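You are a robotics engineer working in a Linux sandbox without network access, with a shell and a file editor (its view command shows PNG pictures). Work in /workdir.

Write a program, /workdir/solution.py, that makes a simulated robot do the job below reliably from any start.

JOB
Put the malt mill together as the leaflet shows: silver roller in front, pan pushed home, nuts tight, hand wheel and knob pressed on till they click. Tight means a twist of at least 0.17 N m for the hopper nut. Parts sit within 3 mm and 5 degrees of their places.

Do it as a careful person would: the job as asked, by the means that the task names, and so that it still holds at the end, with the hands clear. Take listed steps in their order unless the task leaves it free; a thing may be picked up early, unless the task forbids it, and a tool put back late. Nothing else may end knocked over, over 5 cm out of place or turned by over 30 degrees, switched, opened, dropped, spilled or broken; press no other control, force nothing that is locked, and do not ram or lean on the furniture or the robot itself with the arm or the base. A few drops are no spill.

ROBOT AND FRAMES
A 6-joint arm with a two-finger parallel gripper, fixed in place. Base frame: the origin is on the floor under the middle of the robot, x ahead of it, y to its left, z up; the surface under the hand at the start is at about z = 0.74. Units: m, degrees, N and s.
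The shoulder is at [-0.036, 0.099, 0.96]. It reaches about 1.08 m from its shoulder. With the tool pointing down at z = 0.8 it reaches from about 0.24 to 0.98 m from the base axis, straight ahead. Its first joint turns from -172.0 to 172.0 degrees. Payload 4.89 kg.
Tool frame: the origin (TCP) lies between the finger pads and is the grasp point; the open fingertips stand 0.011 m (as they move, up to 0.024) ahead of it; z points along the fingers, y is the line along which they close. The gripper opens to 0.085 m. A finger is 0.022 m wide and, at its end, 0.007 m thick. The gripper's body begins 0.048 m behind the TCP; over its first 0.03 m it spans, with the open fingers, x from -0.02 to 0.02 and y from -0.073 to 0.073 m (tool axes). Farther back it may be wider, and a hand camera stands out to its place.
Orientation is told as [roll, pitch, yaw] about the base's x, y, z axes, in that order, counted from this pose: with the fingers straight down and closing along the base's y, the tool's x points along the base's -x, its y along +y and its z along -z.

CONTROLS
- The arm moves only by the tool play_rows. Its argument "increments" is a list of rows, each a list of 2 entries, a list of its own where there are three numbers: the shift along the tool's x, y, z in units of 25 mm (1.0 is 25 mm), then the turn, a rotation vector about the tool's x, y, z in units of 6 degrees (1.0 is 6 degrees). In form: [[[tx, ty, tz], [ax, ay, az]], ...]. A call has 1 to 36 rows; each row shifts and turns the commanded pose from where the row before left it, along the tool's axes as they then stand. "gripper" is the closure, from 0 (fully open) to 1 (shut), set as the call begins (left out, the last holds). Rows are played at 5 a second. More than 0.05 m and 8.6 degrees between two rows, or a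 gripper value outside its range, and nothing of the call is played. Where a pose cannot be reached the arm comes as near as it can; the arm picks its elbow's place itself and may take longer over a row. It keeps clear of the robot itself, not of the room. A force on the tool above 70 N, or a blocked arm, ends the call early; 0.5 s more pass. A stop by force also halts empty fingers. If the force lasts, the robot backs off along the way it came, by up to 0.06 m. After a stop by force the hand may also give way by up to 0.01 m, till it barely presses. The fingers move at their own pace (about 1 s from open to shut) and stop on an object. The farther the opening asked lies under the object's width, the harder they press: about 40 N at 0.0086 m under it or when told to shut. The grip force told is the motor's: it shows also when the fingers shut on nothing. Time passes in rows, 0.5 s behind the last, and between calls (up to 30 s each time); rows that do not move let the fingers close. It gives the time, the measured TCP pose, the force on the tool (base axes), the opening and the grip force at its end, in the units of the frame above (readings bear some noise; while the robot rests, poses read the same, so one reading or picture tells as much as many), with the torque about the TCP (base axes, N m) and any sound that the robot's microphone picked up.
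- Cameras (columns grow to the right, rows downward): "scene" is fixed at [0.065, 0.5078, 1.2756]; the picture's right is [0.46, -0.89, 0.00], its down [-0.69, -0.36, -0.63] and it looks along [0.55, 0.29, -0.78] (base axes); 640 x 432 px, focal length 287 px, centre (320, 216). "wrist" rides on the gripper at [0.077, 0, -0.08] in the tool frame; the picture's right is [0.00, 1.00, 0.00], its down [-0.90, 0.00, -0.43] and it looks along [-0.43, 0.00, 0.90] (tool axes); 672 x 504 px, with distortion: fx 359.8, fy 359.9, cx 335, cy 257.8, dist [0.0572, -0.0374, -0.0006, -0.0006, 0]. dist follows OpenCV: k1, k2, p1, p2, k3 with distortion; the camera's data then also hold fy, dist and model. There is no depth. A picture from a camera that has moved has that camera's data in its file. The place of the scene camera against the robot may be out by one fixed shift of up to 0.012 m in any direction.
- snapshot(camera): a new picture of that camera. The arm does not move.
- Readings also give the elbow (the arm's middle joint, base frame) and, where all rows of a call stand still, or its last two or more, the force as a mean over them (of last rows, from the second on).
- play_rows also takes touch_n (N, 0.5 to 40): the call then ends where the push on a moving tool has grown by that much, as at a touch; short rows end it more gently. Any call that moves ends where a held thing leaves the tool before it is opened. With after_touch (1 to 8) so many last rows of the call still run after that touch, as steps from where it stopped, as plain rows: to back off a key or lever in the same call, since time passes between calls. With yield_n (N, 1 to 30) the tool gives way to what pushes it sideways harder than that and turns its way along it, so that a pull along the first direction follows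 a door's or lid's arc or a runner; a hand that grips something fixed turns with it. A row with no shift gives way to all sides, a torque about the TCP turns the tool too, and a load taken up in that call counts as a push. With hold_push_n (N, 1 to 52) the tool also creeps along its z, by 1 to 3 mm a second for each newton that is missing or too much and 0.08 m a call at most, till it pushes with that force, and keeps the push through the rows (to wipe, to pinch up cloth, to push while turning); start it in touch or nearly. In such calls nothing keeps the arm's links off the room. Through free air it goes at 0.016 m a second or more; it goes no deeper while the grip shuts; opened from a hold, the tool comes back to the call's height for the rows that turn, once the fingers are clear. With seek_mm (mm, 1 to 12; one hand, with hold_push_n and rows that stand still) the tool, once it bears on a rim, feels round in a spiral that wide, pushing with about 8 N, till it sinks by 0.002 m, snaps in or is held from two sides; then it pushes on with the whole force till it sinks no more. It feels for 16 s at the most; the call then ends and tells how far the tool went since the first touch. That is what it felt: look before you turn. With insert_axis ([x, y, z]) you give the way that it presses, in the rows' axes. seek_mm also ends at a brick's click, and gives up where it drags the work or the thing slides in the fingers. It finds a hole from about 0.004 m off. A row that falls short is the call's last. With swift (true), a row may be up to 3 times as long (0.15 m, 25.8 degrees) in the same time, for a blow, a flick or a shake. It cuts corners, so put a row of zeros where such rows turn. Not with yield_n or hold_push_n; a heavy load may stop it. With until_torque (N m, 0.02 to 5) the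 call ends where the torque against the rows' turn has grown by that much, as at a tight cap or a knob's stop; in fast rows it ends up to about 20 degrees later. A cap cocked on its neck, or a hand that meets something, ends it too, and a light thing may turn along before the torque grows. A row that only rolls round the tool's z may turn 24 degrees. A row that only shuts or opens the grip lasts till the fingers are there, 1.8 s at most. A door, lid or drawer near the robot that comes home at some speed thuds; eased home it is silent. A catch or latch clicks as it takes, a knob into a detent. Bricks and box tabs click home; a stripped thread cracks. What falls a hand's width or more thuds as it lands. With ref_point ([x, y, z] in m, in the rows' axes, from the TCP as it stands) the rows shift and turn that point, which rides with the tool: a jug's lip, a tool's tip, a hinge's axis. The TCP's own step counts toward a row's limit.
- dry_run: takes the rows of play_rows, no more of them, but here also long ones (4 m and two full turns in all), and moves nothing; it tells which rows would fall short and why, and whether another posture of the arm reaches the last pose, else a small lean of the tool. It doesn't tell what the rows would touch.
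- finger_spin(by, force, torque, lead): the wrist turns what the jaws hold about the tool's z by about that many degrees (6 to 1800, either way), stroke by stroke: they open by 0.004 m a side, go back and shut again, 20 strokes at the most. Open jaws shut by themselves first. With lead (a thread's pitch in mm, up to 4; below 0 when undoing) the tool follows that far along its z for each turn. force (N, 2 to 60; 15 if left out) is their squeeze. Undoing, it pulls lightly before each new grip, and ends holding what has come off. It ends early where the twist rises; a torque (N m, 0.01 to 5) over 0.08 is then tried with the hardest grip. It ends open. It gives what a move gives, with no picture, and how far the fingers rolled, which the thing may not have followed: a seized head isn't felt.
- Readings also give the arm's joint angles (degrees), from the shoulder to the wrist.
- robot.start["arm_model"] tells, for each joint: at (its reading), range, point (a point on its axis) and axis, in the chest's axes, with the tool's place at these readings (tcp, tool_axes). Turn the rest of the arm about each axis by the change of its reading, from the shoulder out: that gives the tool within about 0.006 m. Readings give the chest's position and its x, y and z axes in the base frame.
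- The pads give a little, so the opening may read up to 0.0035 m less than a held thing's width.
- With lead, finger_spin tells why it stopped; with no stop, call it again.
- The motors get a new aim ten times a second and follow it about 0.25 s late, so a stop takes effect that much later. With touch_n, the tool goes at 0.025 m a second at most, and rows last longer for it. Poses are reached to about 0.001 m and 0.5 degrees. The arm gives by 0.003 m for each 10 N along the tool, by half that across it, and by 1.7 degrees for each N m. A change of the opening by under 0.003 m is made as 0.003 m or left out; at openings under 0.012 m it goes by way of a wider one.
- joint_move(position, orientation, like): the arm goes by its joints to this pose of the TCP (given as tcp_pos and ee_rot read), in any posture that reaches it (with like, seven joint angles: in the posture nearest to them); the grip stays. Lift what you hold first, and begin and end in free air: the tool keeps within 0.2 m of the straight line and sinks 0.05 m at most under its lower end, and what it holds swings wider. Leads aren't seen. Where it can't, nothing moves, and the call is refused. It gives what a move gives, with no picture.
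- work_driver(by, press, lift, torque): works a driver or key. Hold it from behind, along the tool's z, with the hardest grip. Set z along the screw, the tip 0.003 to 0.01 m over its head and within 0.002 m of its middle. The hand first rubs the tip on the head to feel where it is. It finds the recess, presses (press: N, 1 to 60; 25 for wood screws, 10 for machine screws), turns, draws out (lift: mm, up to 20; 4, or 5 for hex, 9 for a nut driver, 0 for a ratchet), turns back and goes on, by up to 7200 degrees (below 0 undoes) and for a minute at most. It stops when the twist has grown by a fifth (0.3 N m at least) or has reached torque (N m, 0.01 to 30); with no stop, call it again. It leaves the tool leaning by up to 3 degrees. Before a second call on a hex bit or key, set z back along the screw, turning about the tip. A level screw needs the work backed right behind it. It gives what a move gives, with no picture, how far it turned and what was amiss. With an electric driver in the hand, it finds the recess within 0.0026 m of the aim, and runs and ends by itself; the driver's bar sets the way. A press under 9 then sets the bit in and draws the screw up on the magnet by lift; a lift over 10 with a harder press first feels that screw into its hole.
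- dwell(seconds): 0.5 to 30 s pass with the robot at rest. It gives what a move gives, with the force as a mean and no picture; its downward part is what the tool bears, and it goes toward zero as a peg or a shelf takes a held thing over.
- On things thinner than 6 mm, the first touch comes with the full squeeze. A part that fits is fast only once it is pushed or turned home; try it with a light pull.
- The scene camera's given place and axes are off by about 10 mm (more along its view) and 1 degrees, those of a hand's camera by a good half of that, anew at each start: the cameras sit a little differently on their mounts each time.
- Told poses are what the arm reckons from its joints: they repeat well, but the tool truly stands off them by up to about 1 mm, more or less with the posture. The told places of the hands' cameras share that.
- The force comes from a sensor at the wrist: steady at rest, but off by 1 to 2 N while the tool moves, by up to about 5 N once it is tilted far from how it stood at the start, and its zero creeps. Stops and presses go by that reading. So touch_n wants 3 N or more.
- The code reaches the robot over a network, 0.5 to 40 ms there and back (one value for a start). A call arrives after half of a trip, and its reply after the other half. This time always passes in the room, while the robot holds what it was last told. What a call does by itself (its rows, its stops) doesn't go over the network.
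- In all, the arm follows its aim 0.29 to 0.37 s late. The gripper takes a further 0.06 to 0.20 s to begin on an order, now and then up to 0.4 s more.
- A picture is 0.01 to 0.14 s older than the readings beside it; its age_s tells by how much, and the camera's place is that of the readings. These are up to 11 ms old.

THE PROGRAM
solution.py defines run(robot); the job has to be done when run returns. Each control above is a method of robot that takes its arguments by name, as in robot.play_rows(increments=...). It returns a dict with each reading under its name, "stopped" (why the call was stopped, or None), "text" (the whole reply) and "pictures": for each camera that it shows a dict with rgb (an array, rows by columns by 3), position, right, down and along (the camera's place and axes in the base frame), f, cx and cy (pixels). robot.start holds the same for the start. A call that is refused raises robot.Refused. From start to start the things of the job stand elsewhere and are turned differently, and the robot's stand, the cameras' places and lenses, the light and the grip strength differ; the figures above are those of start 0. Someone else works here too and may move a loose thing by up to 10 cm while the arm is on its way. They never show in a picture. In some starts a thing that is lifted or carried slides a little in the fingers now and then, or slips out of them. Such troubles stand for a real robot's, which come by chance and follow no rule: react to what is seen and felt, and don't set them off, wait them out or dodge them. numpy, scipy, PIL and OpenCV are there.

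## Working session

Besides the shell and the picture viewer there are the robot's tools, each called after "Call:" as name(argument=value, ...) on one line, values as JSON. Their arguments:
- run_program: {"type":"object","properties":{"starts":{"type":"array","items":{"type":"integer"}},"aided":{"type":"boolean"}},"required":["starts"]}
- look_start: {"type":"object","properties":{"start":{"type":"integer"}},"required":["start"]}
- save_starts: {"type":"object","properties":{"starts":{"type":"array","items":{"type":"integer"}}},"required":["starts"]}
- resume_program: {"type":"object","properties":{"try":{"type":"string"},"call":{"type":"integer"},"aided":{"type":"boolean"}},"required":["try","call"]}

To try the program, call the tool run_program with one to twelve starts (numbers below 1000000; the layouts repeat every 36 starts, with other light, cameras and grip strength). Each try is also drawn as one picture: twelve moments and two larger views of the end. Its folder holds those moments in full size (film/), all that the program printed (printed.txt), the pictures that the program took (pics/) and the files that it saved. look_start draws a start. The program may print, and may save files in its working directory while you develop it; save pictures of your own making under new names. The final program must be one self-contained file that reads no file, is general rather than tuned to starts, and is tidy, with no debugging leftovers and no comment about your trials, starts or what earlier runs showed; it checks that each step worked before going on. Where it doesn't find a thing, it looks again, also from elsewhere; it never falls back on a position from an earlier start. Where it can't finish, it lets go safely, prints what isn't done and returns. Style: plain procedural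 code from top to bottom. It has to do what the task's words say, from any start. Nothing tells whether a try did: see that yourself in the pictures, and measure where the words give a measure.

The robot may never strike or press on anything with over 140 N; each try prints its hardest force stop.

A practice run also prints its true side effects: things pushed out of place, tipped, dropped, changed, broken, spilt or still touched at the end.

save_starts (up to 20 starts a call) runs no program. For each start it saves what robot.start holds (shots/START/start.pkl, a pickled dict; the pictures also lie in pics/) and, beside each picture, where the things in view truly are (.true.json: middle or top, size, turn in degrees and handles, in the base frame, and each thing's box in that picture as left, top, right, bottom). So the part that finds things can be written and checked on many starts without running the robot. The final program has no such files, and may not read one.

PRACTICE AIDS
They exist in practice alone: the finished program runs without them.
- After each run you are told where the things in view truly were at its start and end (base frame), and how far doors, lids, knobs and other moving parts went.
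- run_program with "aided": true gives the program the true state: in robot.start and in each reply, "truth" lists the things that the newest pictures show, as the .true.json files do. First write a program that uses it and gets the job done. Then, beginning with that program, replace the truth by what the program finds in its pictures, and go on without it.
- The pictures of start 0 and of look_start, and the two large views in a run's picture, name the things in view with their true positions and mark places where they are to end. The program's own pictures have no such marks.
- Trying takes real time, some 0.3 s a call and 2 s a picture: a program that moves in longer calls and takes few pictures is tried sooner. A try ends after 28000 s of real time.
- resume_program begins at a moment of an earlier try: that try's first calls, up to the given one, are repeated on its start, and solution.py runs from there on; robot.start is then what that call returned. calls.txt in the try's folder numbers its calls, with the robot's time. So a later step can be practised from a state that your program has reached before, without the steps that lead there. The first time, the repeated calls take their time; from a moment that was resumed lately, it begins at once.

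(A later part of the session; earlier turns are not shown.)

Call:
run_program(starts=[3079,3032,3178,3077,3170,3082,3048,3116,3130,3114,3146,3038])

```text
start 3079: the program ran to its end; ended at 1674 s after 736 calls; force stops 0; side effects: none; picture: runs/057_start3079/film.png
truly, at the start (base frame, m): mill frame middle [0.529, 0.596, 0.808], turned 158.0 degrees; grist pan middle [0.275, 0.598, 0.761], turned -41.0 degrees; drive roller middle [0.71, 0.454, 0.762], turned -157.0 degrees; idle roller middle [0.776, 0.508, 0.762], turned -157.0 degrees; bearing keeper middle [0.531, 0.405, 0.755], turned 57.0 degrees; bearing keeper middle [0.515, 0.327, 0.755], turned 101.0 degrees; malt hopper middle [0.578, 0.854, 0.777], turned -121.0 degrees; finger guard middle [0.276, 0.944, 0.751], turned 150.0 degrees; hopper lid middle [0.175, 0.785, 0.753], turned -78.0 degrees; hopper nut middle [0.348, 0.571, 0.752], turned -162.0 degrees; hopper nut middle [0.437, 0.484, 0.752], turned 1.0 degrees; hand wheel middle [0.655, 0.292, 0.76], turned -131.0 degrees; roller knob middle [0.408, 0.8, 0.753], turned -55.0 degrees
truly, at the end (base frame, m): mill frame middle [0.521, 0.572, 0.808], turned -39.0 degrees; grist pan middle [0.512, 0.56, 0.773], turned -39.0 degrees; drive roller middle [0.519, 0.552, 0.825], turned 51.0 degrees; idle roller middle [0.523, 0.591, 0.825], turned -129.0 degrees; bearing keeper middle [0.571, 0.531, 0.846], turned 141.0 degrees; bearing keeper middle [0.472, 0.612, 0.846], turned 141.0 degrees; malt hopper middle [0.521, 0.572, 0.898], turned -39.0 degrees; hopper lid middle [0.521, 0.572, 0.942], turned -39.0 degrees; hopper nut middle [0.471, 0.612, 0.877], turned 79.0 degrees; hopper nut middle [0.571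, 0.532, 0.877], turned 69.0 degrees; hand wheel middle [0.592, 0.494, 0.825], turned 52.0 degrees; roller knob middle [0.455, 0.645, 0.825], turned 51.0 degrees
Attempt 1 with the frame: the arm was stopped on its way: stopped in row 6: the held thing left the tool; the commanded pose is now the measured one.
Attempt 1 with the black roller: the black roller is not where it was.
Attempt 1 with the hand wheel: the arm was stopped on its way: stopped in row 9: the held thing left the tool; the commanded pose is now the measured one.
Attempt 2 with the hand wheel: the hand wheel is not where it was.
The mill is assembled.

start 3032: the program ran to its end; ended at 1172 s after 578 calls; force stops 0; side effects: none; picture: runs/057_start3032/film.png
truly, at the start (base frame, m): mill frame middle [0.489, 0.54, 0.808], turned 51.0 degrees; grist pan middle [0.244, 0.533, 0.761], turned -50.0 degrees; drive roller middle [0.687, 0.344, 0.762], turned -117.0 degrees; idle roller middle [0.704, 0.427, 0.762], turned -117.0 degrees; bearing keeper middle [0.432, 0.282, 0.755], turned 174.0 degrees; bearing keeper middle [0.482, 0.337, 0.755], turned -147.0 degrees; malt hopper middle [0.413, 0.866, 0.777], turned 81.0 degrees; finger guard middle [0.151, 0.606, 0.751], turned 96.0 degrees; hopper lid middle [0.218, 0.769, 0.753], turned -119.0 degrees; hopper nut middle [0.348, 0.47, 0.752], turned 169.0 degrees; hopper nut middle [0.36, 0.399, 0.752], turned 80.0 degrees; hand wheel middle [0.674, 0.193, 0.76], turned -43.0 degrees; roller knob middle [0.142, 0.891, 0.753], turned -32.0 degrees; roller rest middle [0.696, 0.385, 0.745], turned -27.0 degrees
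truly, at the end (base frame, m): mill frame middle [0.489, 0.539, 0.808], turned -38.0 degrees; grist pan middle [0.479, 0.528, 0.773], turned -38.0 degrees; drive roller middle [0.487, 0.52, 0.825], turned 52.0 degrees; idle roller middle [0.491, 0.558, 0.825], turned -128.0 degrees; bearing keeper middle [0.439, 0.579, 0.846], turned 142.0 degrees; bearing keeper middle [0.54, 0.5, 0.846], turned -38.0 degrees; malt hopper middle [0.49, 0.54, 0.898], turned -38.0 degrees; hopper lid middle [0.49, 0.54, 0.942], turned 142.0 degrees; hopper nut middle [0.539, 0.5, 0.877], turned -131.0 degrees; hopper nut middle [0.439, 0.579, 0.877], turned -21.0 degrees; hand wheel middle [0.561, 0.462, 0.825], turned 52.0 degrees; roller knob middle [0.423, 0.612, 0.825], turned -128.0 degrees
Attempt 1 with the pan: the pan is not between the fingers.
The mill is assembled.

start 3178: the program ran to its end; ended at 1103 s after 542 calls; force stops 0; side effects: none; picture: runs/057_start3178/film.png
truly, at the start (base frame, m): mill frame middle [0.607, 0.517, 0.808], turned -118.0 degrees; grist pan middle [0.346, 0.572, 0.761], turned -47.0 degrees; drive roller middle [0.787, 0.367, 0.762], turned -141.0 degrees; idle roller middle [0.836, 0.436, 0.762], turned -141.0 degrees; bearing keeper middle [0.476, 0.346, 0.755], turned -140.0 degrees; bearing keeper middle [0.644, 0.306, 0.755], turned -16.0 degrees; malt hopper middle [0.471, 0.709, 0.777], turned 89.0 degrees; finger guard middle [0.244, 0.623, 0.751], turned 167.0 degrees; hopper lid middle [0.165, 0.901, 0.753], turned -52.0 degrees; hopper nut middle [0.416, 0.474, 0.752], turned -82.0 degrees; hopper nut middle [0.448, 0.414, 0.752], turned 88.0 degrees; hand wheel middle [0.744, 0.236, 0.76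], turned 112.0 degrees; roller knob middle [0.307, 0.804, 0.753], turned 168.0 degrees
truly, at the end (base frame, m): mill frame middle [0.567, 0.477, 0.808], turned -47.0 degrees; grist pan middle [0.555, 0.467, 0.773], turned -47.0 degrees; drive roller middle [0.562, 0.458, 0.825], turned 43.0 degrees; idle roller middle [0.572, 0.496, 0.825], turned -137.0 degrees; bearing keeper middle [0.61, 0.43, 0.846], turned -46.0 degrees; bearing keeper middle [0.523, 0.523, 0.846], turned -47.0 degrees; malt hopper middle [0.568, 0.477, 0.898], turned 133.0 degrees; hopper lid middle [0.568, 0.477, 0.942], turned -47.0 degrees; hopper nut middle [0.523, 0.523, 0.877], turned 155.0 degrees; hopper nut middle [0.611, 0.43, 0.877], turned 159.0 degrees; hand wheel middle [0.626, 0.39, 0.825], turned -137.0 degrees; roller knob middle [0.512, 0.559, 0.825], turned -137.0 degrees
The mill is assembled.

start 3077: the program ran to its end; ended at 1046 s after 528 calls; force stops 0; side effects: none; picture: runs/057_start3077/film.png
truly, at the start (base frame, m): mill frame middle [0.475, 0.533, 0.808], turned -117.0 degrees; grist pan middle [0.225, 0.551, 0.761], turned -50.0 degrees; drive roller middle [0.648, 0.308, 0.762], turned -113.0 degrees; idle roller middle [0.659, 0.392, 0.762], turned -113.0 degrees; bearing keeper middle [0.296, 0.409, 0.755], turned -140.0 degrees; bearing keeper middle [0.455, 0.341, 0.755], turned 168.0 degrees; malt hopper middle [0.307, 0.712, 0.777], turned -106.0 degrees; finger guard middle [0.069, 0.661, 0.751], turned 169.0 degrees; hopper lid middle [0.05, 0.803, 0.753], turned 101.0 degrees; hopper nut middle [0.364, 0.598, 0.752], turned 56.0 degrees; hopper nut middle [0.339, 0.475, 0.752], turned 28.0 degrees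; hand wheel middle [0.533, 0.227, 0.76], turned -11.0 degrees; roller knob middle [0.185, 0.644, 0.753], turned 107.0 degrees; roller rest middle [0.653, 0.35, 0.745], turned -23.0 degrees
truly, at the end (base frame, m): mill frame middle [0.476, 0.534, 0.808], turned -38.0 degrees; grist pan middle [0.466, 0.522, 0.773], turned -38.0 degrees; drive roller middle [0.474, 0.514, 0.825], turned 52.0 degrees; idle roller middle [0.478, 0.554, 0.825], turned -129.0 degrees; bearing keeper middle [0.426, 0.574, 0.846], turned 142.0 degrees; bearing keeper middle [0.526, 0.495, 0.846], turned 142.0 degrees; malt hopper middle [0.476, 0.535, 0.898], turned -38.0 degrees; hopper lid middle [0.475, 0.535, 0.942], turned -39.0 degrees; hopper nut middle [0.426, 0.574, 0.877], turned -33.0 degrees; hopper nut middle [0.526, 0.494, 0.877], turned 89.0 degrees; hand wheel middle [0.547, 0.456, 0.825], turned 52.0 degrees; roller knob middle [0.41, 0.608, 0.825], turned 51.0 degrees
The mill is assembled.

start 3170: the program ran to its end; ended at 1431 s after 664 calls; force stops 0; side effects: none; picture: runs/057_start3170/film.png
truly, at the start (base frame, m): mill frame middle [0.494, 0.644, 0.808], turned 33.0 degrees; grist pan middle [0.262, 0.676, 0.761], turned -164.0 degrees; drive roller middle [0.663, 0.386, 0.762], turned -108.0 degrees; idle roller middle [0.667, 0.471, 0.762], turned -108.0 degrees; bearing keeper middle [0.457, 0.303, 0.755], turned 131.0 degrees; bearing keeper middle [0.522, 0.472, 0.755], turned -2.0 degrees; malt hopper middle [0.365, 0.878, 0.777], turned -154.0 degrees; finger guard middle [0.053, 0.741, 0.751], turned 170.0 degrees; hopper lid middle [0.088, 0.957, 0.753], turned -53.0 degrees; hopper nut middle [0.285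, 0.543, 0.752], turned 163.0 degrees; hopper nut middle [0.397, 0.454, 0.752], turned 73.0 degrees; hand wheel middle [0.559, 0.302, 0.76], turned 133.0 degrees; roller knob middle [0.102, 0.814, 0.753], turned 73.0 degrees
truly, at the end (base frame, m): mill frame middle [0.432, 0.606, 0.808], turned -32.0 degrees; grist pan middle [0.424, 0.593, 0.773], turned -32.0 degrees; drive roller middle [0.432, 0.587, 0.825], turned 58.0 degrees; idle roller middle [0.432, 0.626, 0.825], turned -122.0 degrees; bearing keeper middle [0.486, 0.573, 0.846], turned 148.0 degrees; bearing keeper middle [0.378, 0.64, 0.846], turned -31.0 degrees; malt hopper middle [0.433, 0.606, 0.898], turned 148.0 degrees; hopper lid middle [0.432, 0.606, 0.942], turned -32.0 degrees; hopper nut middle [0.378, 0.64, 0.877], turned 41.0 degrees; hopper nut middle [0.486, 0.572, 0.877], turned 148.0 degrees; hand wheel middle [0.512, 0.538, 0.825], turned 61.0 degrees; roller knob middle [0.358, 0.672, 0.825], turned 58.0 degrees
Attempt 1 with the pan: the pan is not where it was.
Attempt 1 with the lid: the lid is not between the fingers.
The mill is assembled.

start 3082: the program ran to its end; ended at 1294 s after 626 calls; force stops 0; side effects: none; picture: runs/057_start3082/film.png
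truly, at the start (base frame, m): mill frame middle [0.549, 0.566, 0.808], turned -36.0 degrees; grist pan middle [0.424, 0.656, 0.761], turned -32.0 degrees; drive roller middle [0.747, 0.436, 0.762], turned -130.0 degrees; idle roller middle [0.781, 0.514, 0.762], turned -130.0 degrees; bearing keeper middle [0.461, 0.379, 0.755], turned 158.0 degrees; bearing keeper middle [0.619, 0.196, 0.755], turned -169.0 degrees; malt hopper middle [0.571, 0.789, 0.777], turned -22.0 degrees; finger guard middle [0.413, 0.918, 0.751], turned 30.0 degrees; hopper lid middle [0.217, 0.801, 0.753], turned 156.0 degrees; hopper nut middle [0.385, 0.549, 0.752], turned 123.0 degrees; hopper nut middle [0.356, 0.506, 0.752], turned 128.0 degrees; hand wheel middle [0.648, 0.295, 0.76], turned -54.0 degrees; roller knob middle [0.354, 0.755, 0.753], turned 124.0 degrees
truly, at the end (base frame, m): mill frame middle [0.549, 0.566, 0.808], turned -36.0 degrees; grist pan middle [0.54, 0.554, 0.773], turned -36.0 degrees; drive roller middle [0.548, 0.546, 0.825], turned 54.0 degrees; idle roller middle [0.55, 0.585, 0.825], turned -126.0 degrees; bearing keeper middle [0.498, 0.604, 0.846], turned 144.0 degrees; bearing keeper middle [0.601, 0.529, 0.846], turned -36.0 degrees; malt hopper middle [0.55, 0.566, 0.898], turned -36.0 degrees; hopper lid middle [0.55, 0.566, 0.942], turned 144.0 degrees; hopper nut middle [0.497, 0.603, 0.877], turned 3.0 degrees; hopper nut middle [0.601, 0.528, 0.877], turned -159.0 degrees; hand wheel middle [0.623, 0.491, 0.825], turned 55.0 degrees; roller knob middle [0.48, 0.636, 0.825], turned -126.0 degrees
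Attempt 1 with the guard: the arm was stopped on its way: stopped in row 4: the held thing left the tool; the commanded pose is now the measured one.
Attempt 1 with the lid: the lid is not between the fingers.
The mill is assembled.

start 3048: the program ran to its end; ended at 1450 s after 639 calls; force stops 0; side effects: none; picture: runs/057_start3048/film.png
truly, at the start (base frame, m): mill frame middle [0.56, 0.56, 0.808], turned -45.0 degrees; grist pan middle [0.321, 0.594, 0.761], turned 150.0 degrees; drive roller middle [0.709, 0.386, 0.762], turned -146.0 degrees; idle roller middle [0.763, 0.452, 0.762], turned -146.0 degrees; bearing keeper middle [0.506, 0.397, 0.755], turned -54.0 degrees; bearing keeper middle [0.565, 0.341, 0.755], turned -18.0 degrees; malt hopper middle [0.481, 0.77, 0.777], turned 54.0 degrees; finger guard middle [0.221, 0.65, 0.751], turned -136.0 degrees; hopper lid middle [0.149, 0.785, 0.753], turned 136.0 degrees; hopper nut middle [0.412, 0.53, 0.752], turned -136.0 degrees; hopper nut middle [0.461, 0.45, 0.752], turned -146.0 degrees; hand wheel middle [0.665, 0.247, 0.76], turned 8.0 degrees; roller knob middle [0.3, 0.697, 0.753], turned -1.0 degrees; roller rest middle [0.736, 0.419, 0.745], turned -56.0 degrees
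truly, at the end (base frame, m): mill frame middle [0.56, 0.56, 0.808], turned -45.0 degrees; grist pan middle [0.549, 0.55, 0.773], turned -45.0 degrees; drive roller middle [0.556, 0.541, 0.825], turned 45.0 degrees; idle roller middle [0.564, 0.579, 0.825], turned -135.0 degrees; bearing keeper middle [0.605, 0.515, 0.846], turned -45.0 degrees; bearing keeper middle [0.515, 0.605, 0.846], turned 135.0 degrees; malt hopper middle [0.561, 0.56, 0.898], turned 135.0 degrees; hopper lid middle [0.561, 0.56, 0.942], turned 135.0 degrees; hopper nut middle [0.515, 0.605, 0.877], turned 100.0 degrees; hopper nut middle [0.605, 0.514, 0.877], turned -77.0 degrees; hand wheel middle [0.621, 0.474, 0.825], turned -136.0 degrees; roller knob middle [0.503, 0.641, 0.825], turned -135.0 degrees
Attempt 1 with the keeper: the arm was stopped on its way: stopped in row 4: the held thing left the tool; the commanded pose is now the measured one.
Attempt 1 with the hopper: the hopper is not where it was.
Attempt 2 with the hopper: the arm was stopped on its way: stopped in row 6: the held thing left the tool; the commanded pose is now the measured one.
Attempt 1 with the hand wheel: the hand wheel is not in the fingers as it was taken.
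The mill is assembled.

start 3116: the program ran to its end; ended at 1122 s after 548 calls; force stops 0; side effects: none; picture: runs/057_start3116/film.png
truly, at the start (base frame, m): mill frame middle [0.488, 0.583, 0.808], turned 57.0 degrees; grist pan middle [0.313, 0.641, 0.761], turned 132.0 degrees; drive roller middle [0.643, 0.384, 0.762], turned -158.0 degrees; idle roller middle [0.71, 0.436, 0.762], turned -158.0 degrees; bearing keeper middle [0.302, 0.394, 0.755], turned -164.0 degrees; bearing keeper middle [0.469, 0.339, 0.755], turned -173.0 degrees; malt hopper middle [0.36, 0.857, 0.777], turned 94.0 degrees; finger guard middle [0.209, 0.725, 0.751], turned 39.0 degrees; hopper lid middle [0.037, 0.787, 0.753], turned 103.0 degrees; hopper nut middle [0.278, 0.539, 0.752], turned -156.0 degrees; hopper nut middle [0.393, 0.399, 0.752], turned 54.0 degrees; hand wheel middle [0.73, 0.234, 0.76], turned -54.0 degrees; roller knob middle [0.124, 0.711, 0.753], turned 49.0 degrees
truly, at the end (base frame, m): mill frame middle [0.468, 0.563, 0.808], turned -36.0 degrees; grist pan middle [0.459, 0.551, 0.773], turned -36.0 degrees; drive roller middle [0.467, 0.543, 0.825], turned 54.0 degrees; idle roller middle [0.469, 0.582, 0.825], turned -126.0 degrees; bearing keeper middle [0.417, 0.6, 0.846], turned 144.0 degrees; bearing keeper middle [0.52, 0.526, 0.846], turned 144.0 degrees; malt hopper middle [0.468, 0.563, 0.898], turned 144.0 degrees; hopper lid middle [0.469, 0.562, 0.942], turned -36.0 degrees; hopper nut middle [0.417, 0.6, 0.877], turned 78.0 degrees; hopper nut middle [0.52, 0.525, 0.877], turned 132.0 degrees; hand wheel middle [0.543, 0.488, 0.825], turned 56.0 degrees; roller knob middle [0.399, 0.633, 0.825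], turned 54.0 degrees
The mill is assembled.

start 3130: the program ran to its end; ended at 1073 s after 545 calls; force stops 0; side effects: none; picture: runs/057_start3130/film.png
truly, at the start (base frame, m): mill frame middle [0.557, 0.623, 0.808], turned -8.0 degrees; grist pan middle [0.329, 0.59, 0.761], turned -44.0 degrees; drive roller middle [0.772, 0.412, 0.762], turned -150.0 degrees; idle roller middle [0.832, 0.472, 0.762], turned -150.0 degrees; bearing keeper middle [0.492, 0.303, 0.755], turned -123.0 degrees; bearing keeper middle [0.628, 0.404, 0.755], turned 171.0 degrees; malt hopper middle [0.447, 0.82, 0.777], turned -40.0 degrees; finger guard middle [0.38, 0.722, 0.751], turned 80.0 degrees; hopper lid middle [0.168, 0.9, 0.753], turned 94.0 degrees; hopper nut middle [0.431, 0.455, 0.752], turned -165.0 degrees; hopper nut middle [0.459, 0.388, 0.752], turned 111.0 degrees; hand wheel middle [0.643, 0.285, 0.76], turned 150.0 degrees; roller knob middle [0.208, 0.675, 0.753], turned -31.0 degrees
truly, at the end (base frame, m): mill frame middle [0.518, 0.543, 0.808], turned -40.0 degrees; grist pan middle [0.508, 0.531, 0.773], turned -40.0 degrees; drive roller middle [0.515, 0.523, 0.825], turned 50.0 degrees; idle roller middle [0.521, 0.562, 0.825], turned 50.0 degrees; bearing keeper middle [0.47, 0.584, 0.846], turned -40.0 degrees; bearing keeper middle [0.567, 0.502, 0.846], turned 140.0 degrees; malt hopper middle [0.518, 0.543, 0.898], turned -40.0 degrees; hopper lid middle [0.518, 0.543, 0.942], turned -40.0 degrees; hopper nut middle [0.567, 0.501, 0.877], turned -92.0 degrees; hopper nut middle [0.469, 0.584, 0.877], turned 15.0 degrees; hand wheel middle [0.587, 0.463, 0.825], turned -141.0 degrees; roller knob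 middle [0.454, 0.618, 0.825], turned -130.0 degrees
The mill is assembled.

start 3114: the program ran to its end; ended at 1153 s after 575 calls; force stops 0; side effects: none; picture: runs/057_start3114/film.png
truly, at the start (base frame, m): mill frame middle [0.543, 0.479, 0.808], turned 143.0 degrees; grist pan middle [0.393, 0.595, 0.761], turned -111.0 degrees; drive roller middle [0.727, 0.366, 0.762], turned -129.0 degrees; idle roller middle [0.761, 0.444, 0.762], turned -129.0 degrees; bearing keeper middle [0.635, 0.579, 0.755], turned 10.0 degrees; bearing keeper middle [0.665, 0.303, 0.755], turned 133.0 degrees; malt hopper middle [0.502, 0.775, 0.777], turned -12.0 degrees; finger guard middle [0.216, 0.662, 0.751], turned 114.0 degrees; hopper lid middle [0.287, 0.915, 0.753], turned -137.0 degrees; hopper nut middle [0.349, 0.52, 0.752], turned -143.0 degrees; hopper nut middle [0.369, 0.415, 0.752], turned 71.0 degrees; hand wheel middle [0.64, 0.172, 0.76], turned -55.0 degrees; roller knob middle [0.267, 0.783, 0.753], turned -169.0 degrees
truly, at the end (base frame, m): mill frame middle [0.545, 0.479, 0.808], turned -30.0 degrees; grist pan middle [0.539, 0.466, 0.773], turned -30.0 degrees; drive roller middle [0.546, 0.459, 0.825], turned 60.0 degrees; idle roller middle [0.545, 0.499, 0.825], turned -120.0 degrees; bearing keeper middle [0.49, 0.511, 0.846], turned 150.0 degrees; bearing keeper middle [0.6, 0.447, 0.846], turned 150.0 degrees; malt hopper middle [0.545, 0.48, 0.898], turned -30.0 degrees; hopper lid middle [0.545, 0.48, 0.942], turned 150.0 degrees; hopper nut middle [0.601, 0.447, 0.877], turned -67.0 degrees; hopper nut middle [0.49, 0.511, 0.877], turned -27.0 degrees; hand wheel middle [0.627, 0.413, 0.825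], turned 61.0 degrees; roller knob middle [0.469, 0.542, 0.825], turned -120.0 degrees
Attempt 1 with the lid: the lid is not where it was.
Attempt 2 with the lid: the arm was stopped on its way: stopped in row 12: the held thing left the tool; the commanded pose is now the measured one.
The mill is assembled.

start 3146: the program ran to its end; ended at 955 s after 506 calls; force stops 0; side effects: none; picture: runs/057_start3146/film.png
truly, at the start (base frame, m): mill frame middle [0.528, 0.554, 0.808], turned -136.0 degrees; grist pan middle [0.244, 0.504, 0.761], turned -50.0 degrees; drive roller middle [0.668, 0.374, 0.762], turned -136.0 degrees; idle roller middle [0.711, 0.447, 0.762], turned -136.0 degrees; bearing keeper middle [0.4, 0.451, 0.755], turned 82.0 degrees; bearing keeper middle [0.37, 0.545, 0.755], turned -132.0 degrees; malt hopper middle [0.361, 0.757, 0.777], turned 0.0 degrees; finger guard middle [0.178, 0.774, 0.751], turned 114.0 degrees; hopper lid middle [0.006, 0.851, 0.753], turned -28.0 degrees; hopper nut middle [0.329, 0.615, 0.752], turned -127.0 degrees; hopper nut middle [0.346, 0.375, 0.752], turned 100.0 degrees; hand wheel middle [0.572, 0.22, 0.76], turned -58.0 degrees; roller knob middle [0.073, 0.722, 0.753], turned 82.0 degrees
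truly, at the end (base frame, m): mill frame middle [0.527, 0.573, 0.808], turned -39.0 degrees; grist pan middle [0.518, 0.561, 0.773], turned -39.0 degrees; drive roller middle [0.524, 0.553, 0.825], turned 51.0 degrees; idle roller middle [0.529, 0.592, 0.825], turned -129.0 degrees; bearing keeper middle [0.576, 0.533, 0.846], turned 141.0 degrees; bearing keeper middle [0.478, 0.613, 0.846], turned -39.0 degrees; malt hopper middle [0.527, 0.572, 0.898], turned -39.0 degrees; hopper lid middle [0.527, 0.572, 0.942], turned -39.0 degrees; hopper nut middle [0.477, 0.613, 0.877], turned 106.0 degrees; hopper nut middle [0.577, 0.533, 0.877], turned 171.0 degrees; hand wheel middle [0.597, 0.494, 0.825], turned 52.0 degrees; roller knob middle [0.461, 0.647, 0.825], turned 51.0 degrees
The mill is assembled.

start 3038: the program ran to its end; ended at 1028 s after 527 calls; force stops 0; side effects: none; picture: runs/057_start3038/film.png
truly, at the start (base frame, m): mill frame middle [0.528, 0.554, 0.808], turned -136.0 degrees; grist pan middle [0.244, 0.504, 0.761], turned -50.0 degrees; drive roller middle [0.668, 0.374, 0.762], turned -136.0 degrees; idle roller middle [0.711, 0.447, 0.762], turned -136.0 degrees; bearing keeper middle [0.4, 0.451, 0.755], turned 82.0 degrees; bearing keeper middle [0.37, 0.545, 0.755], turned -132.0 degrees; malt hopper middle [0.361, 0.757, 0.777], turned 0.0 degrees; finger guard middle [0.178, 0.774, 0.751], turned 114.0 degrees; hopper lid middle [0.006, 0.851, 0.753], turned -28.0 degrees; hopper nut middle [0.329, 0.615, 0.752], turned -127.0 degrees; hopper nut middle [0.346, 0.375, 0.752], turned 100.0 degrees; hand wheel middle [0.572, 0.22, 0.76], turned -58.0 degrees; roller knob middle [0.073, 0.722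, 0.753], turned 82.0 degrees
truly, at the end (base frame, m): mill frame middle [0.527, 0.574, 0.808], turned -39.0 degrees; grist pan middle [0.518, 0.562, 0.773], turned -39.0 degrees; drive roller middle [0.525, 0.554, 0.825], turned 51.0 degrees; idle roller middle [0.53, 0.594, 0.825], turned -129.0 degrees; bearing keeper middle [0.577, 0.534, 0.846], turned 141.0 degrees; bearing keeper middle [0.477, 0.615, 0.846], turned -39.0 degrees; malt hopper middle [0.527, 0.575, 0.898], turned -39.0 degrees; hopper lid middle [0.528, 0.574, 0.942], turned -39.0 degrees; hopper nut middle [0.478, 0.614, 0.877], turned 104.0 degrees; hopper nut middle [0.577, 0.534, 0.877], turned 170.0 degrees; hand wheel middle [0.598, 0.496, 0.825], turned -130.0 degrees; roller knob middle [0.462, 0.648, 0.825], turned 51.0 degrees
The mill is assembled.
```

```bash
cd /workdir && ls && cat dev/final.sh && cat dev/sum.sh && dev/sum.sh 057 | head -80
```

```text
dev
pics
runs
shots
solution.py
start0
#!/bin/bash
cd /workdir; cat dev/src/*.py | grep -v '^ *LOG(' > solution.py; python3 -c "import ast;ast.parse(open('solution.py').read())"; wc -l solution.py
#!/bin/bash
# sum.sh RUN : short summary of each try
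for r in /workdir/runs/$1*; do echo "== $(basename $r) $(grep END $r/log.txt | cut -c1-40)"
grep -E 'TROUBLE|plan_shift|> seek|out of reach|crack|thud' $r/log.txt | sed 's/, / /g' | cut -c1-${W:-130}
awk '/seated/{n=split($0,a,/[][]/); split(a[2],v,/, /); d=sqrt(v[1]^2+v[2]^2+v[3]^2); if(d>2.0||a[3]+0<0.6) print}' $r/log.txt | sed 's/, / /g'
done
== 057_start3032 1172.3 END cpu 123 #578 mount [-1.4, 2.6
 110.3 TROUBLE pan [-201.0 -210.0 41.0] the pan is not between the fingers
 397.4 > plan_shift hopper #175 cpu 60
 211.0 seated pan [-1.3 -0.3 1.1 0.8 0.1 0.1] 0.59
1091.9 seated knob [0.2 -0.2 2.4 0.0 -0.3 0.0] 0.72
== 057_start3038 1028.1 END cpu 48 #527 mount [-2.6, 9.5,
== 057_start3048 1450.2 END cpu 278 #639 mount [-2.4, -2.
  59.2 > plan_shift pan #31 cpu 18
 324.9 TROUBLE keeper [158.0 -149.0 106.0]  in row 4: the held thing left the tool; the commanded pose is now the measured one
 443.7 TROUBLE hopper [-206.0 92.0 137.0] the hopper is not where it was
 505.4 > plan_shift hopper #204 cpu 128
 618.6 TROUBLE hopper [-209.0 75.0 127.0]  in row 6: the held thing left the tool; the commanded pose is now the measured one
1339.0 TROUBLE hand wheel [144.0 -18.0 103.0] the hand wheel is not in the fingers as it was taken
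== 057_start3077 1046.2 END cpu 82 #528 mount [-1.7, -0.3
 361.7 > plan_shift nut #167 cpu 42
 155.7 seated pan [-0.5 -0.7 1.9 0.0 -0.0 -0.1] 0.65
== 057_start3079 1673.8 END cpu 276 #736 mount [0.4, 3.1,
  95.4 TROUBLE frame [-49.0 -0.0 160.0]  in row 6: the held thing left the tool; the commanded pose is now the measured one
 233.3 TROUBLE black roller [251.0 101.0 114.0] the black roller is not where it was
 541.0 > plan_shift hopper #218 cpu 110
1167.4 > plan_shift guard #542 cpu 158
1407.2 TROUBLE hand wheel [248.0 -75.0 106.0]  in row 9: the held thing left the tool; the commanded pose is now the measured one
1409.8 #647 8 {'touch_n': 12.0} F [-0.7 0.4 -2.4] w 11.5  {'out of reach approached as far as the arm can': 'row 6 (row 6: joint 3
1459.4 > plan_shift hand wheel #662 cpu 223
1551.8 TROUBLE hand wheel [327.0 -59.0 85.0] the hand wheel is not where it was
== 057_start3082 1293.8 END cpu 181 #626 mount [-3.1, -3.
 286.8 > plan_shift hopper #132 cpu 32
 852.8 > plan_shift guard #437 cpu 91
 874.5 TROUBLE guard [-323.0 193.0 86.0]  in row 4: the held thing left the tool; the commanded pose is now the measured one
 919.2 > plan_shift guard #464 cpu 112
1043.4 TROUBLE lid [-405.0 -10.0 37.0] the lid is not between the fingers
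1166.4 > plan_shift hand wheel #571 cpu 152
== 057_start3114 1153.5 END cpu 103 #575 mount [-4.9, 3.3
 393.6 > seek #190 cpu 36
 853.6 > plan_shift lid #445 cpu 41
 860.3 TROUBLE lid [-433.0 221.0 106.0] the lid is not where it was
 904.3 > plan_shift lid #463 cpu 56
 993.9 TROUBLE lid [-164.0 10.0 181.0]  in row 12: the held thing left the tool; the commanded pose is now the measured one
== 057_start3116 1122.0 END cpu 95 #548 mount [1.4, 8.3, 
 356.2 > plan_shift hopper #160 cpu 39
 510.0 > seek #225 cpu 85
 164.5 seated pan [-0.1 0.1 4.4 0.4 0.1 -0.3] 0.56
== 057_start3130 1072.5 END cpu 69 #545 mount [-1.4, -3.6
 316.2 > plan_shift hopper #153 cpu 30
 701.5 > seek #345 cpu 61
== 057_start3146  955.2 END cpu 42 #506 mount [-2.6, -1.0
== 057_start3170 1431.0 END cpu 203 #664 mount [1.0, -2.4
 113.0 TROUBLE pan [-236.0 19.0 107.0] the pan is not where it was
 421.3 > plan_shift hopper #178 cpu 71
1041.5 > seek #503 cpu 124
1074.6 > plan_shift lid #515 cpu 128
1093.0 TROUBLE lid [-470.0 111.0 38.0] the lid is not between the fingers
1137.6 > plan_shift lid #538 cpu 144
1252.2 > seek #584 cpu 173
1301.2 > plan_shift hand wheel #609 cpu 174
== 057_start3178 1102.6 END cpu 76 #542 mount [-0.7, 2.4,
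 978.0 > plan_shift hand wheel #488 cpu 54
```

```bash
cd /workdir && for r in 3032 3170 3082; do echo "=== $r"; n=$(grep -n 'not between' runs/057_start$r/log.txt | head -1 | cut -d: -f1); sed -n "$((n-22)),$((n+14))p" runs/057_start$r/log.txt | sed 's/, / /g' | cut -c1-190; done
```

```text
=== 3032
 100.9 > mount_part pan #47 cpu 22
 100.9 plan pan 0.23
 100.9 > take #47 cpu 22
 105.5 #49 look
 105.5    fit pan [0.1 -0.4 0.0 0.0 -0.0 0.1] 0.72
 105.5    fit pan [0.1 -0.4 0.0 0.0 -0.0 0.1] 0.70
 105.5    fit pan [8.1 -5.1 0.0 0.0 -0.0 -3.1] 0.70
 105.5    fit pan [-3.2 1.4 0.1 0.0 -0.0 -2.9] 0.71
 105.5    fit pan [-4.1 5.0 0.0 0.0 -0.0 -1.9] 0.68
 105.5    fit pan [-6.2 -0.0 0.0 0.0 -0.0 -3.5] 0.68
 105.5    fit pan [1.2 -7.2 0.0 0.0 0.0 2.4] 0.69
 105.5    fit pan [6.8 5.5 0.0 0.0 -0.0 -0.8] 0.70
 105.5    fit pan [4.3 -7.4 0.0 0.0 -0.0 -3.4] 0.70
 105.5    fit pan [-2.8 -0.1 0.1 0.0 -0.0 -3.1] 0.71
 105.5    fit pan [1.4 1.2 0.1 0.0 0.0 4.5] 0.70
 105.5    fit pan [-1.6 -1.3 0.1 0.0 -0.0 1.0] 0.72
 105.5    fit pan [0.7 3.3 -0.0 0.0 0.0 4.4] 0.69
 105.5    fit pan [-2.3 -11.5 0.0 0.0 0.0 -1.1] 0.68
 105.5    fit pan [-3.0 -2.1 0.1 0.0 0.0 0.7] 0.72
 105.5       odd pan [0.83 0.09]
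 110.3 #51 10 {'touch_n': 8.0} F [0.0 -0.1 1.1] w 28.4  
 110.3 #52 look
 110.3 TROUBLE pan [-201.0 -210.0 41.0] the pan is not between the fingers
 110.3 > clear_hand #52 cpu 23
 113.8 #53 7 {'touch_n': 12.0} F [0.6 0.3 -0.2] w 28.4  
 113.8 > find_mill #53 cpu 23
 119.1 #56 look
 119.1    fit frame [0.1 0.2 -0.1 0.0 -0.0 0.0] 0.73
 119.1 > search pan #56 cpu 23
 122.7 #58 look
 126.0 #60 look
 129.3 #62 look
 129.3        pan 0.64 0.76 [225.0 498.0 740.0] -50
 129.3       odd pan [0.75 0.1]
 129.3    fit pan [-0.1 -0.0 0.3 0.0 0.0 -0.0] 0.78
 129.3       stray pan [234.0 506.0 750.0] 0.90
 129.3       odd pan [0.78 0.1]
=== 3170
1041.5 way [-0.9 -0.0 -1.8]
1041.5 > seek #503 cpu 124
1058.3 #504 2 {'seek_mm': 3.0 'hold_push_n': 10.0 'insert_axis': [-0.02 -0.0 1.0]} F [5.3 -5.3 8.0] w 12.0  {'the tool went since the first touch': [-0.0007 -0.0014 -0.0011]}
1059.7 #505 4 {'touch_n': 12.0} F [5.2 -5.1 12.7] w 12.0  
1059.7 way [-0.3 1.0 -0.2]
1059.7 > release #505 cpu 124
1062.8 #508 look
1062.8    fit hopper [0.3 -0.2 -0.0 0.0 -0.0 -0.1] 0.71
1062.8 seated guard [-0.5 -1.0 -0.1 -0.0 -0.2 -0.1] 0.64
1067.6 #511 look
1071.1 #513 look
1074.6 #515 look
1074.6 examined guard 4 [-0.3 -1.0 -0.4 0.4 -0.8 0.2] 0.67 [-0.4 -0.9 -0.7 0.8 -1.8 0.3] 0.65
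1074.6 > mount_part lid #515 cpu 128
1074.6 plan lid None
1074.6 > plan_shift lid #515 cpu 128
1074.6 SHIFT lid w 18 to tilt 0
1074.6 > take #515 cpu 129
1086.1 #517 look
1086.1       odd lid [0.4]
1093.0 #521 10 {'touch_n': 8.0} F [-0.1 -0.8 0.1] w 26.4  
1093.0 #522 look
1093.0 TROUBLE lid [-470.0 111.0 38.0] the lid is not between the fingers
1093.0 > clear_hand #522 cpu 130
1096.5 #523 8 {'touch_n': 12.0} F [-0.2 0.4 0.1] w 26.4  
1096.5 > find_mill #523 cpu 130
1105.6 #526 look
1105.6    fit frame [0.4 -1.0 -0.2 0.0 -0.0 -0.0] 0.84
1105.6 > search lid #526 cpu 130
1110.6 #528 look
1113.7 #530 look
1117.0 #532 look
1117.0        lid 0.68 0.66 [90.0 957.0 739.0] 127
1117.0       odd lid [0.4]
1117.0    fit lid [-0.1 0.1 -0.2 0.0 0.0 -0.0] 0.67
1117.0       stray lid [88.0 948.0 750.0] 0.80
1117.0       odd lid [0.4]
=== 3082
1029.1 > release #510 cpu 131
1032.4 #513 look
1032.4    fit hopper [-0.1 0.0 -0.2 0.0 0.0 0.1] 0.82
1032.4 seated guard [-0.5 0.5 0.2 -0.0 0.4 0.0] 0.72
1032.4 > mount_part lid #513 cpu 131
1032.4 plan lid 0.05
1032.4 > take #513 cpu 131
1038.5 #515 look
1038.5    fit lid [-0.4 -0.2 -0.0 -0.0 -0.0 0.0] 0.50
1038.5    fit lid [2.9 -5.5 -0.0 -0.0 -0.0 1.0] 0.50
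1038.5    fit lid [1.8 5.1 -0.0 0.0 -0.0 6.3] 0.50
1038.5    fit lid [9.0 -10.0 -0.0 -0.0 0.0 -6.6] 0.51
1038.5    fit lid [0.5 6.3 -0.0 -0.0 -0.0 -2.9] 0.50
1038.5    fit lid [-3.7 0.2 -0.0 -0.0 -0.0 2.1] 0.51
1038.5    fit lid [-1.5 -11.0 -0.0 -0.0 0.0 -1.6] 0.51
1038.5    fit lid [-5.8 2.2 -0.0 -0.0 -0.0 1.9] 0.50
1038.5    fit lid [7.8 -3.6 -0.0 -0.0 -0.0 -0.3] 0.50
1038.5    fit lid [-6.6 3.0 -0.0 -0.0 -0.0 0.0] 0.50
1038.5    fit lid [-6.6 11.4 -0.0 -0.0 -0.0 2.0] 0.51
1038.5       odd lid [0.4]
1043.4 #517 10 {'touch_n': 8.0} F [-0.5 -0.6 1.0] w 36.0  
1043.4 #518 look
1043.4 TROUBLE lid [-405.0 -10.0 37.0] the lid is not between the fingers
1043.4 > clear_hand #518 cpu 132
1047.0 #519 8 {'touch_n': 12.0} F [-0.6 -0.5 -0.4] w 36.0  
1047.0 > find_mill #519 cpu 132
1054.3 #522 look
1054.3    fit frame [-0.1 -0.0 -0.1 0.0 -0.0 0.2] 0.78
1054.3 > search lid #522 cpu 132
1058.7 #524 look
1062.0 #526 look
1065.4 #528 look
1065.4        lid 0.63 0.78 [216.0 801.0 738.0] 156
1065.4       odd lid [0.4]
1065.4    fit lid [-0.0 0.0 -0.2 0.0 0.0 0.0] 0.78
1065.4       stray lid [220.0 798.0 749.0] 0.64
1065.4       odd lid [0.4]
```

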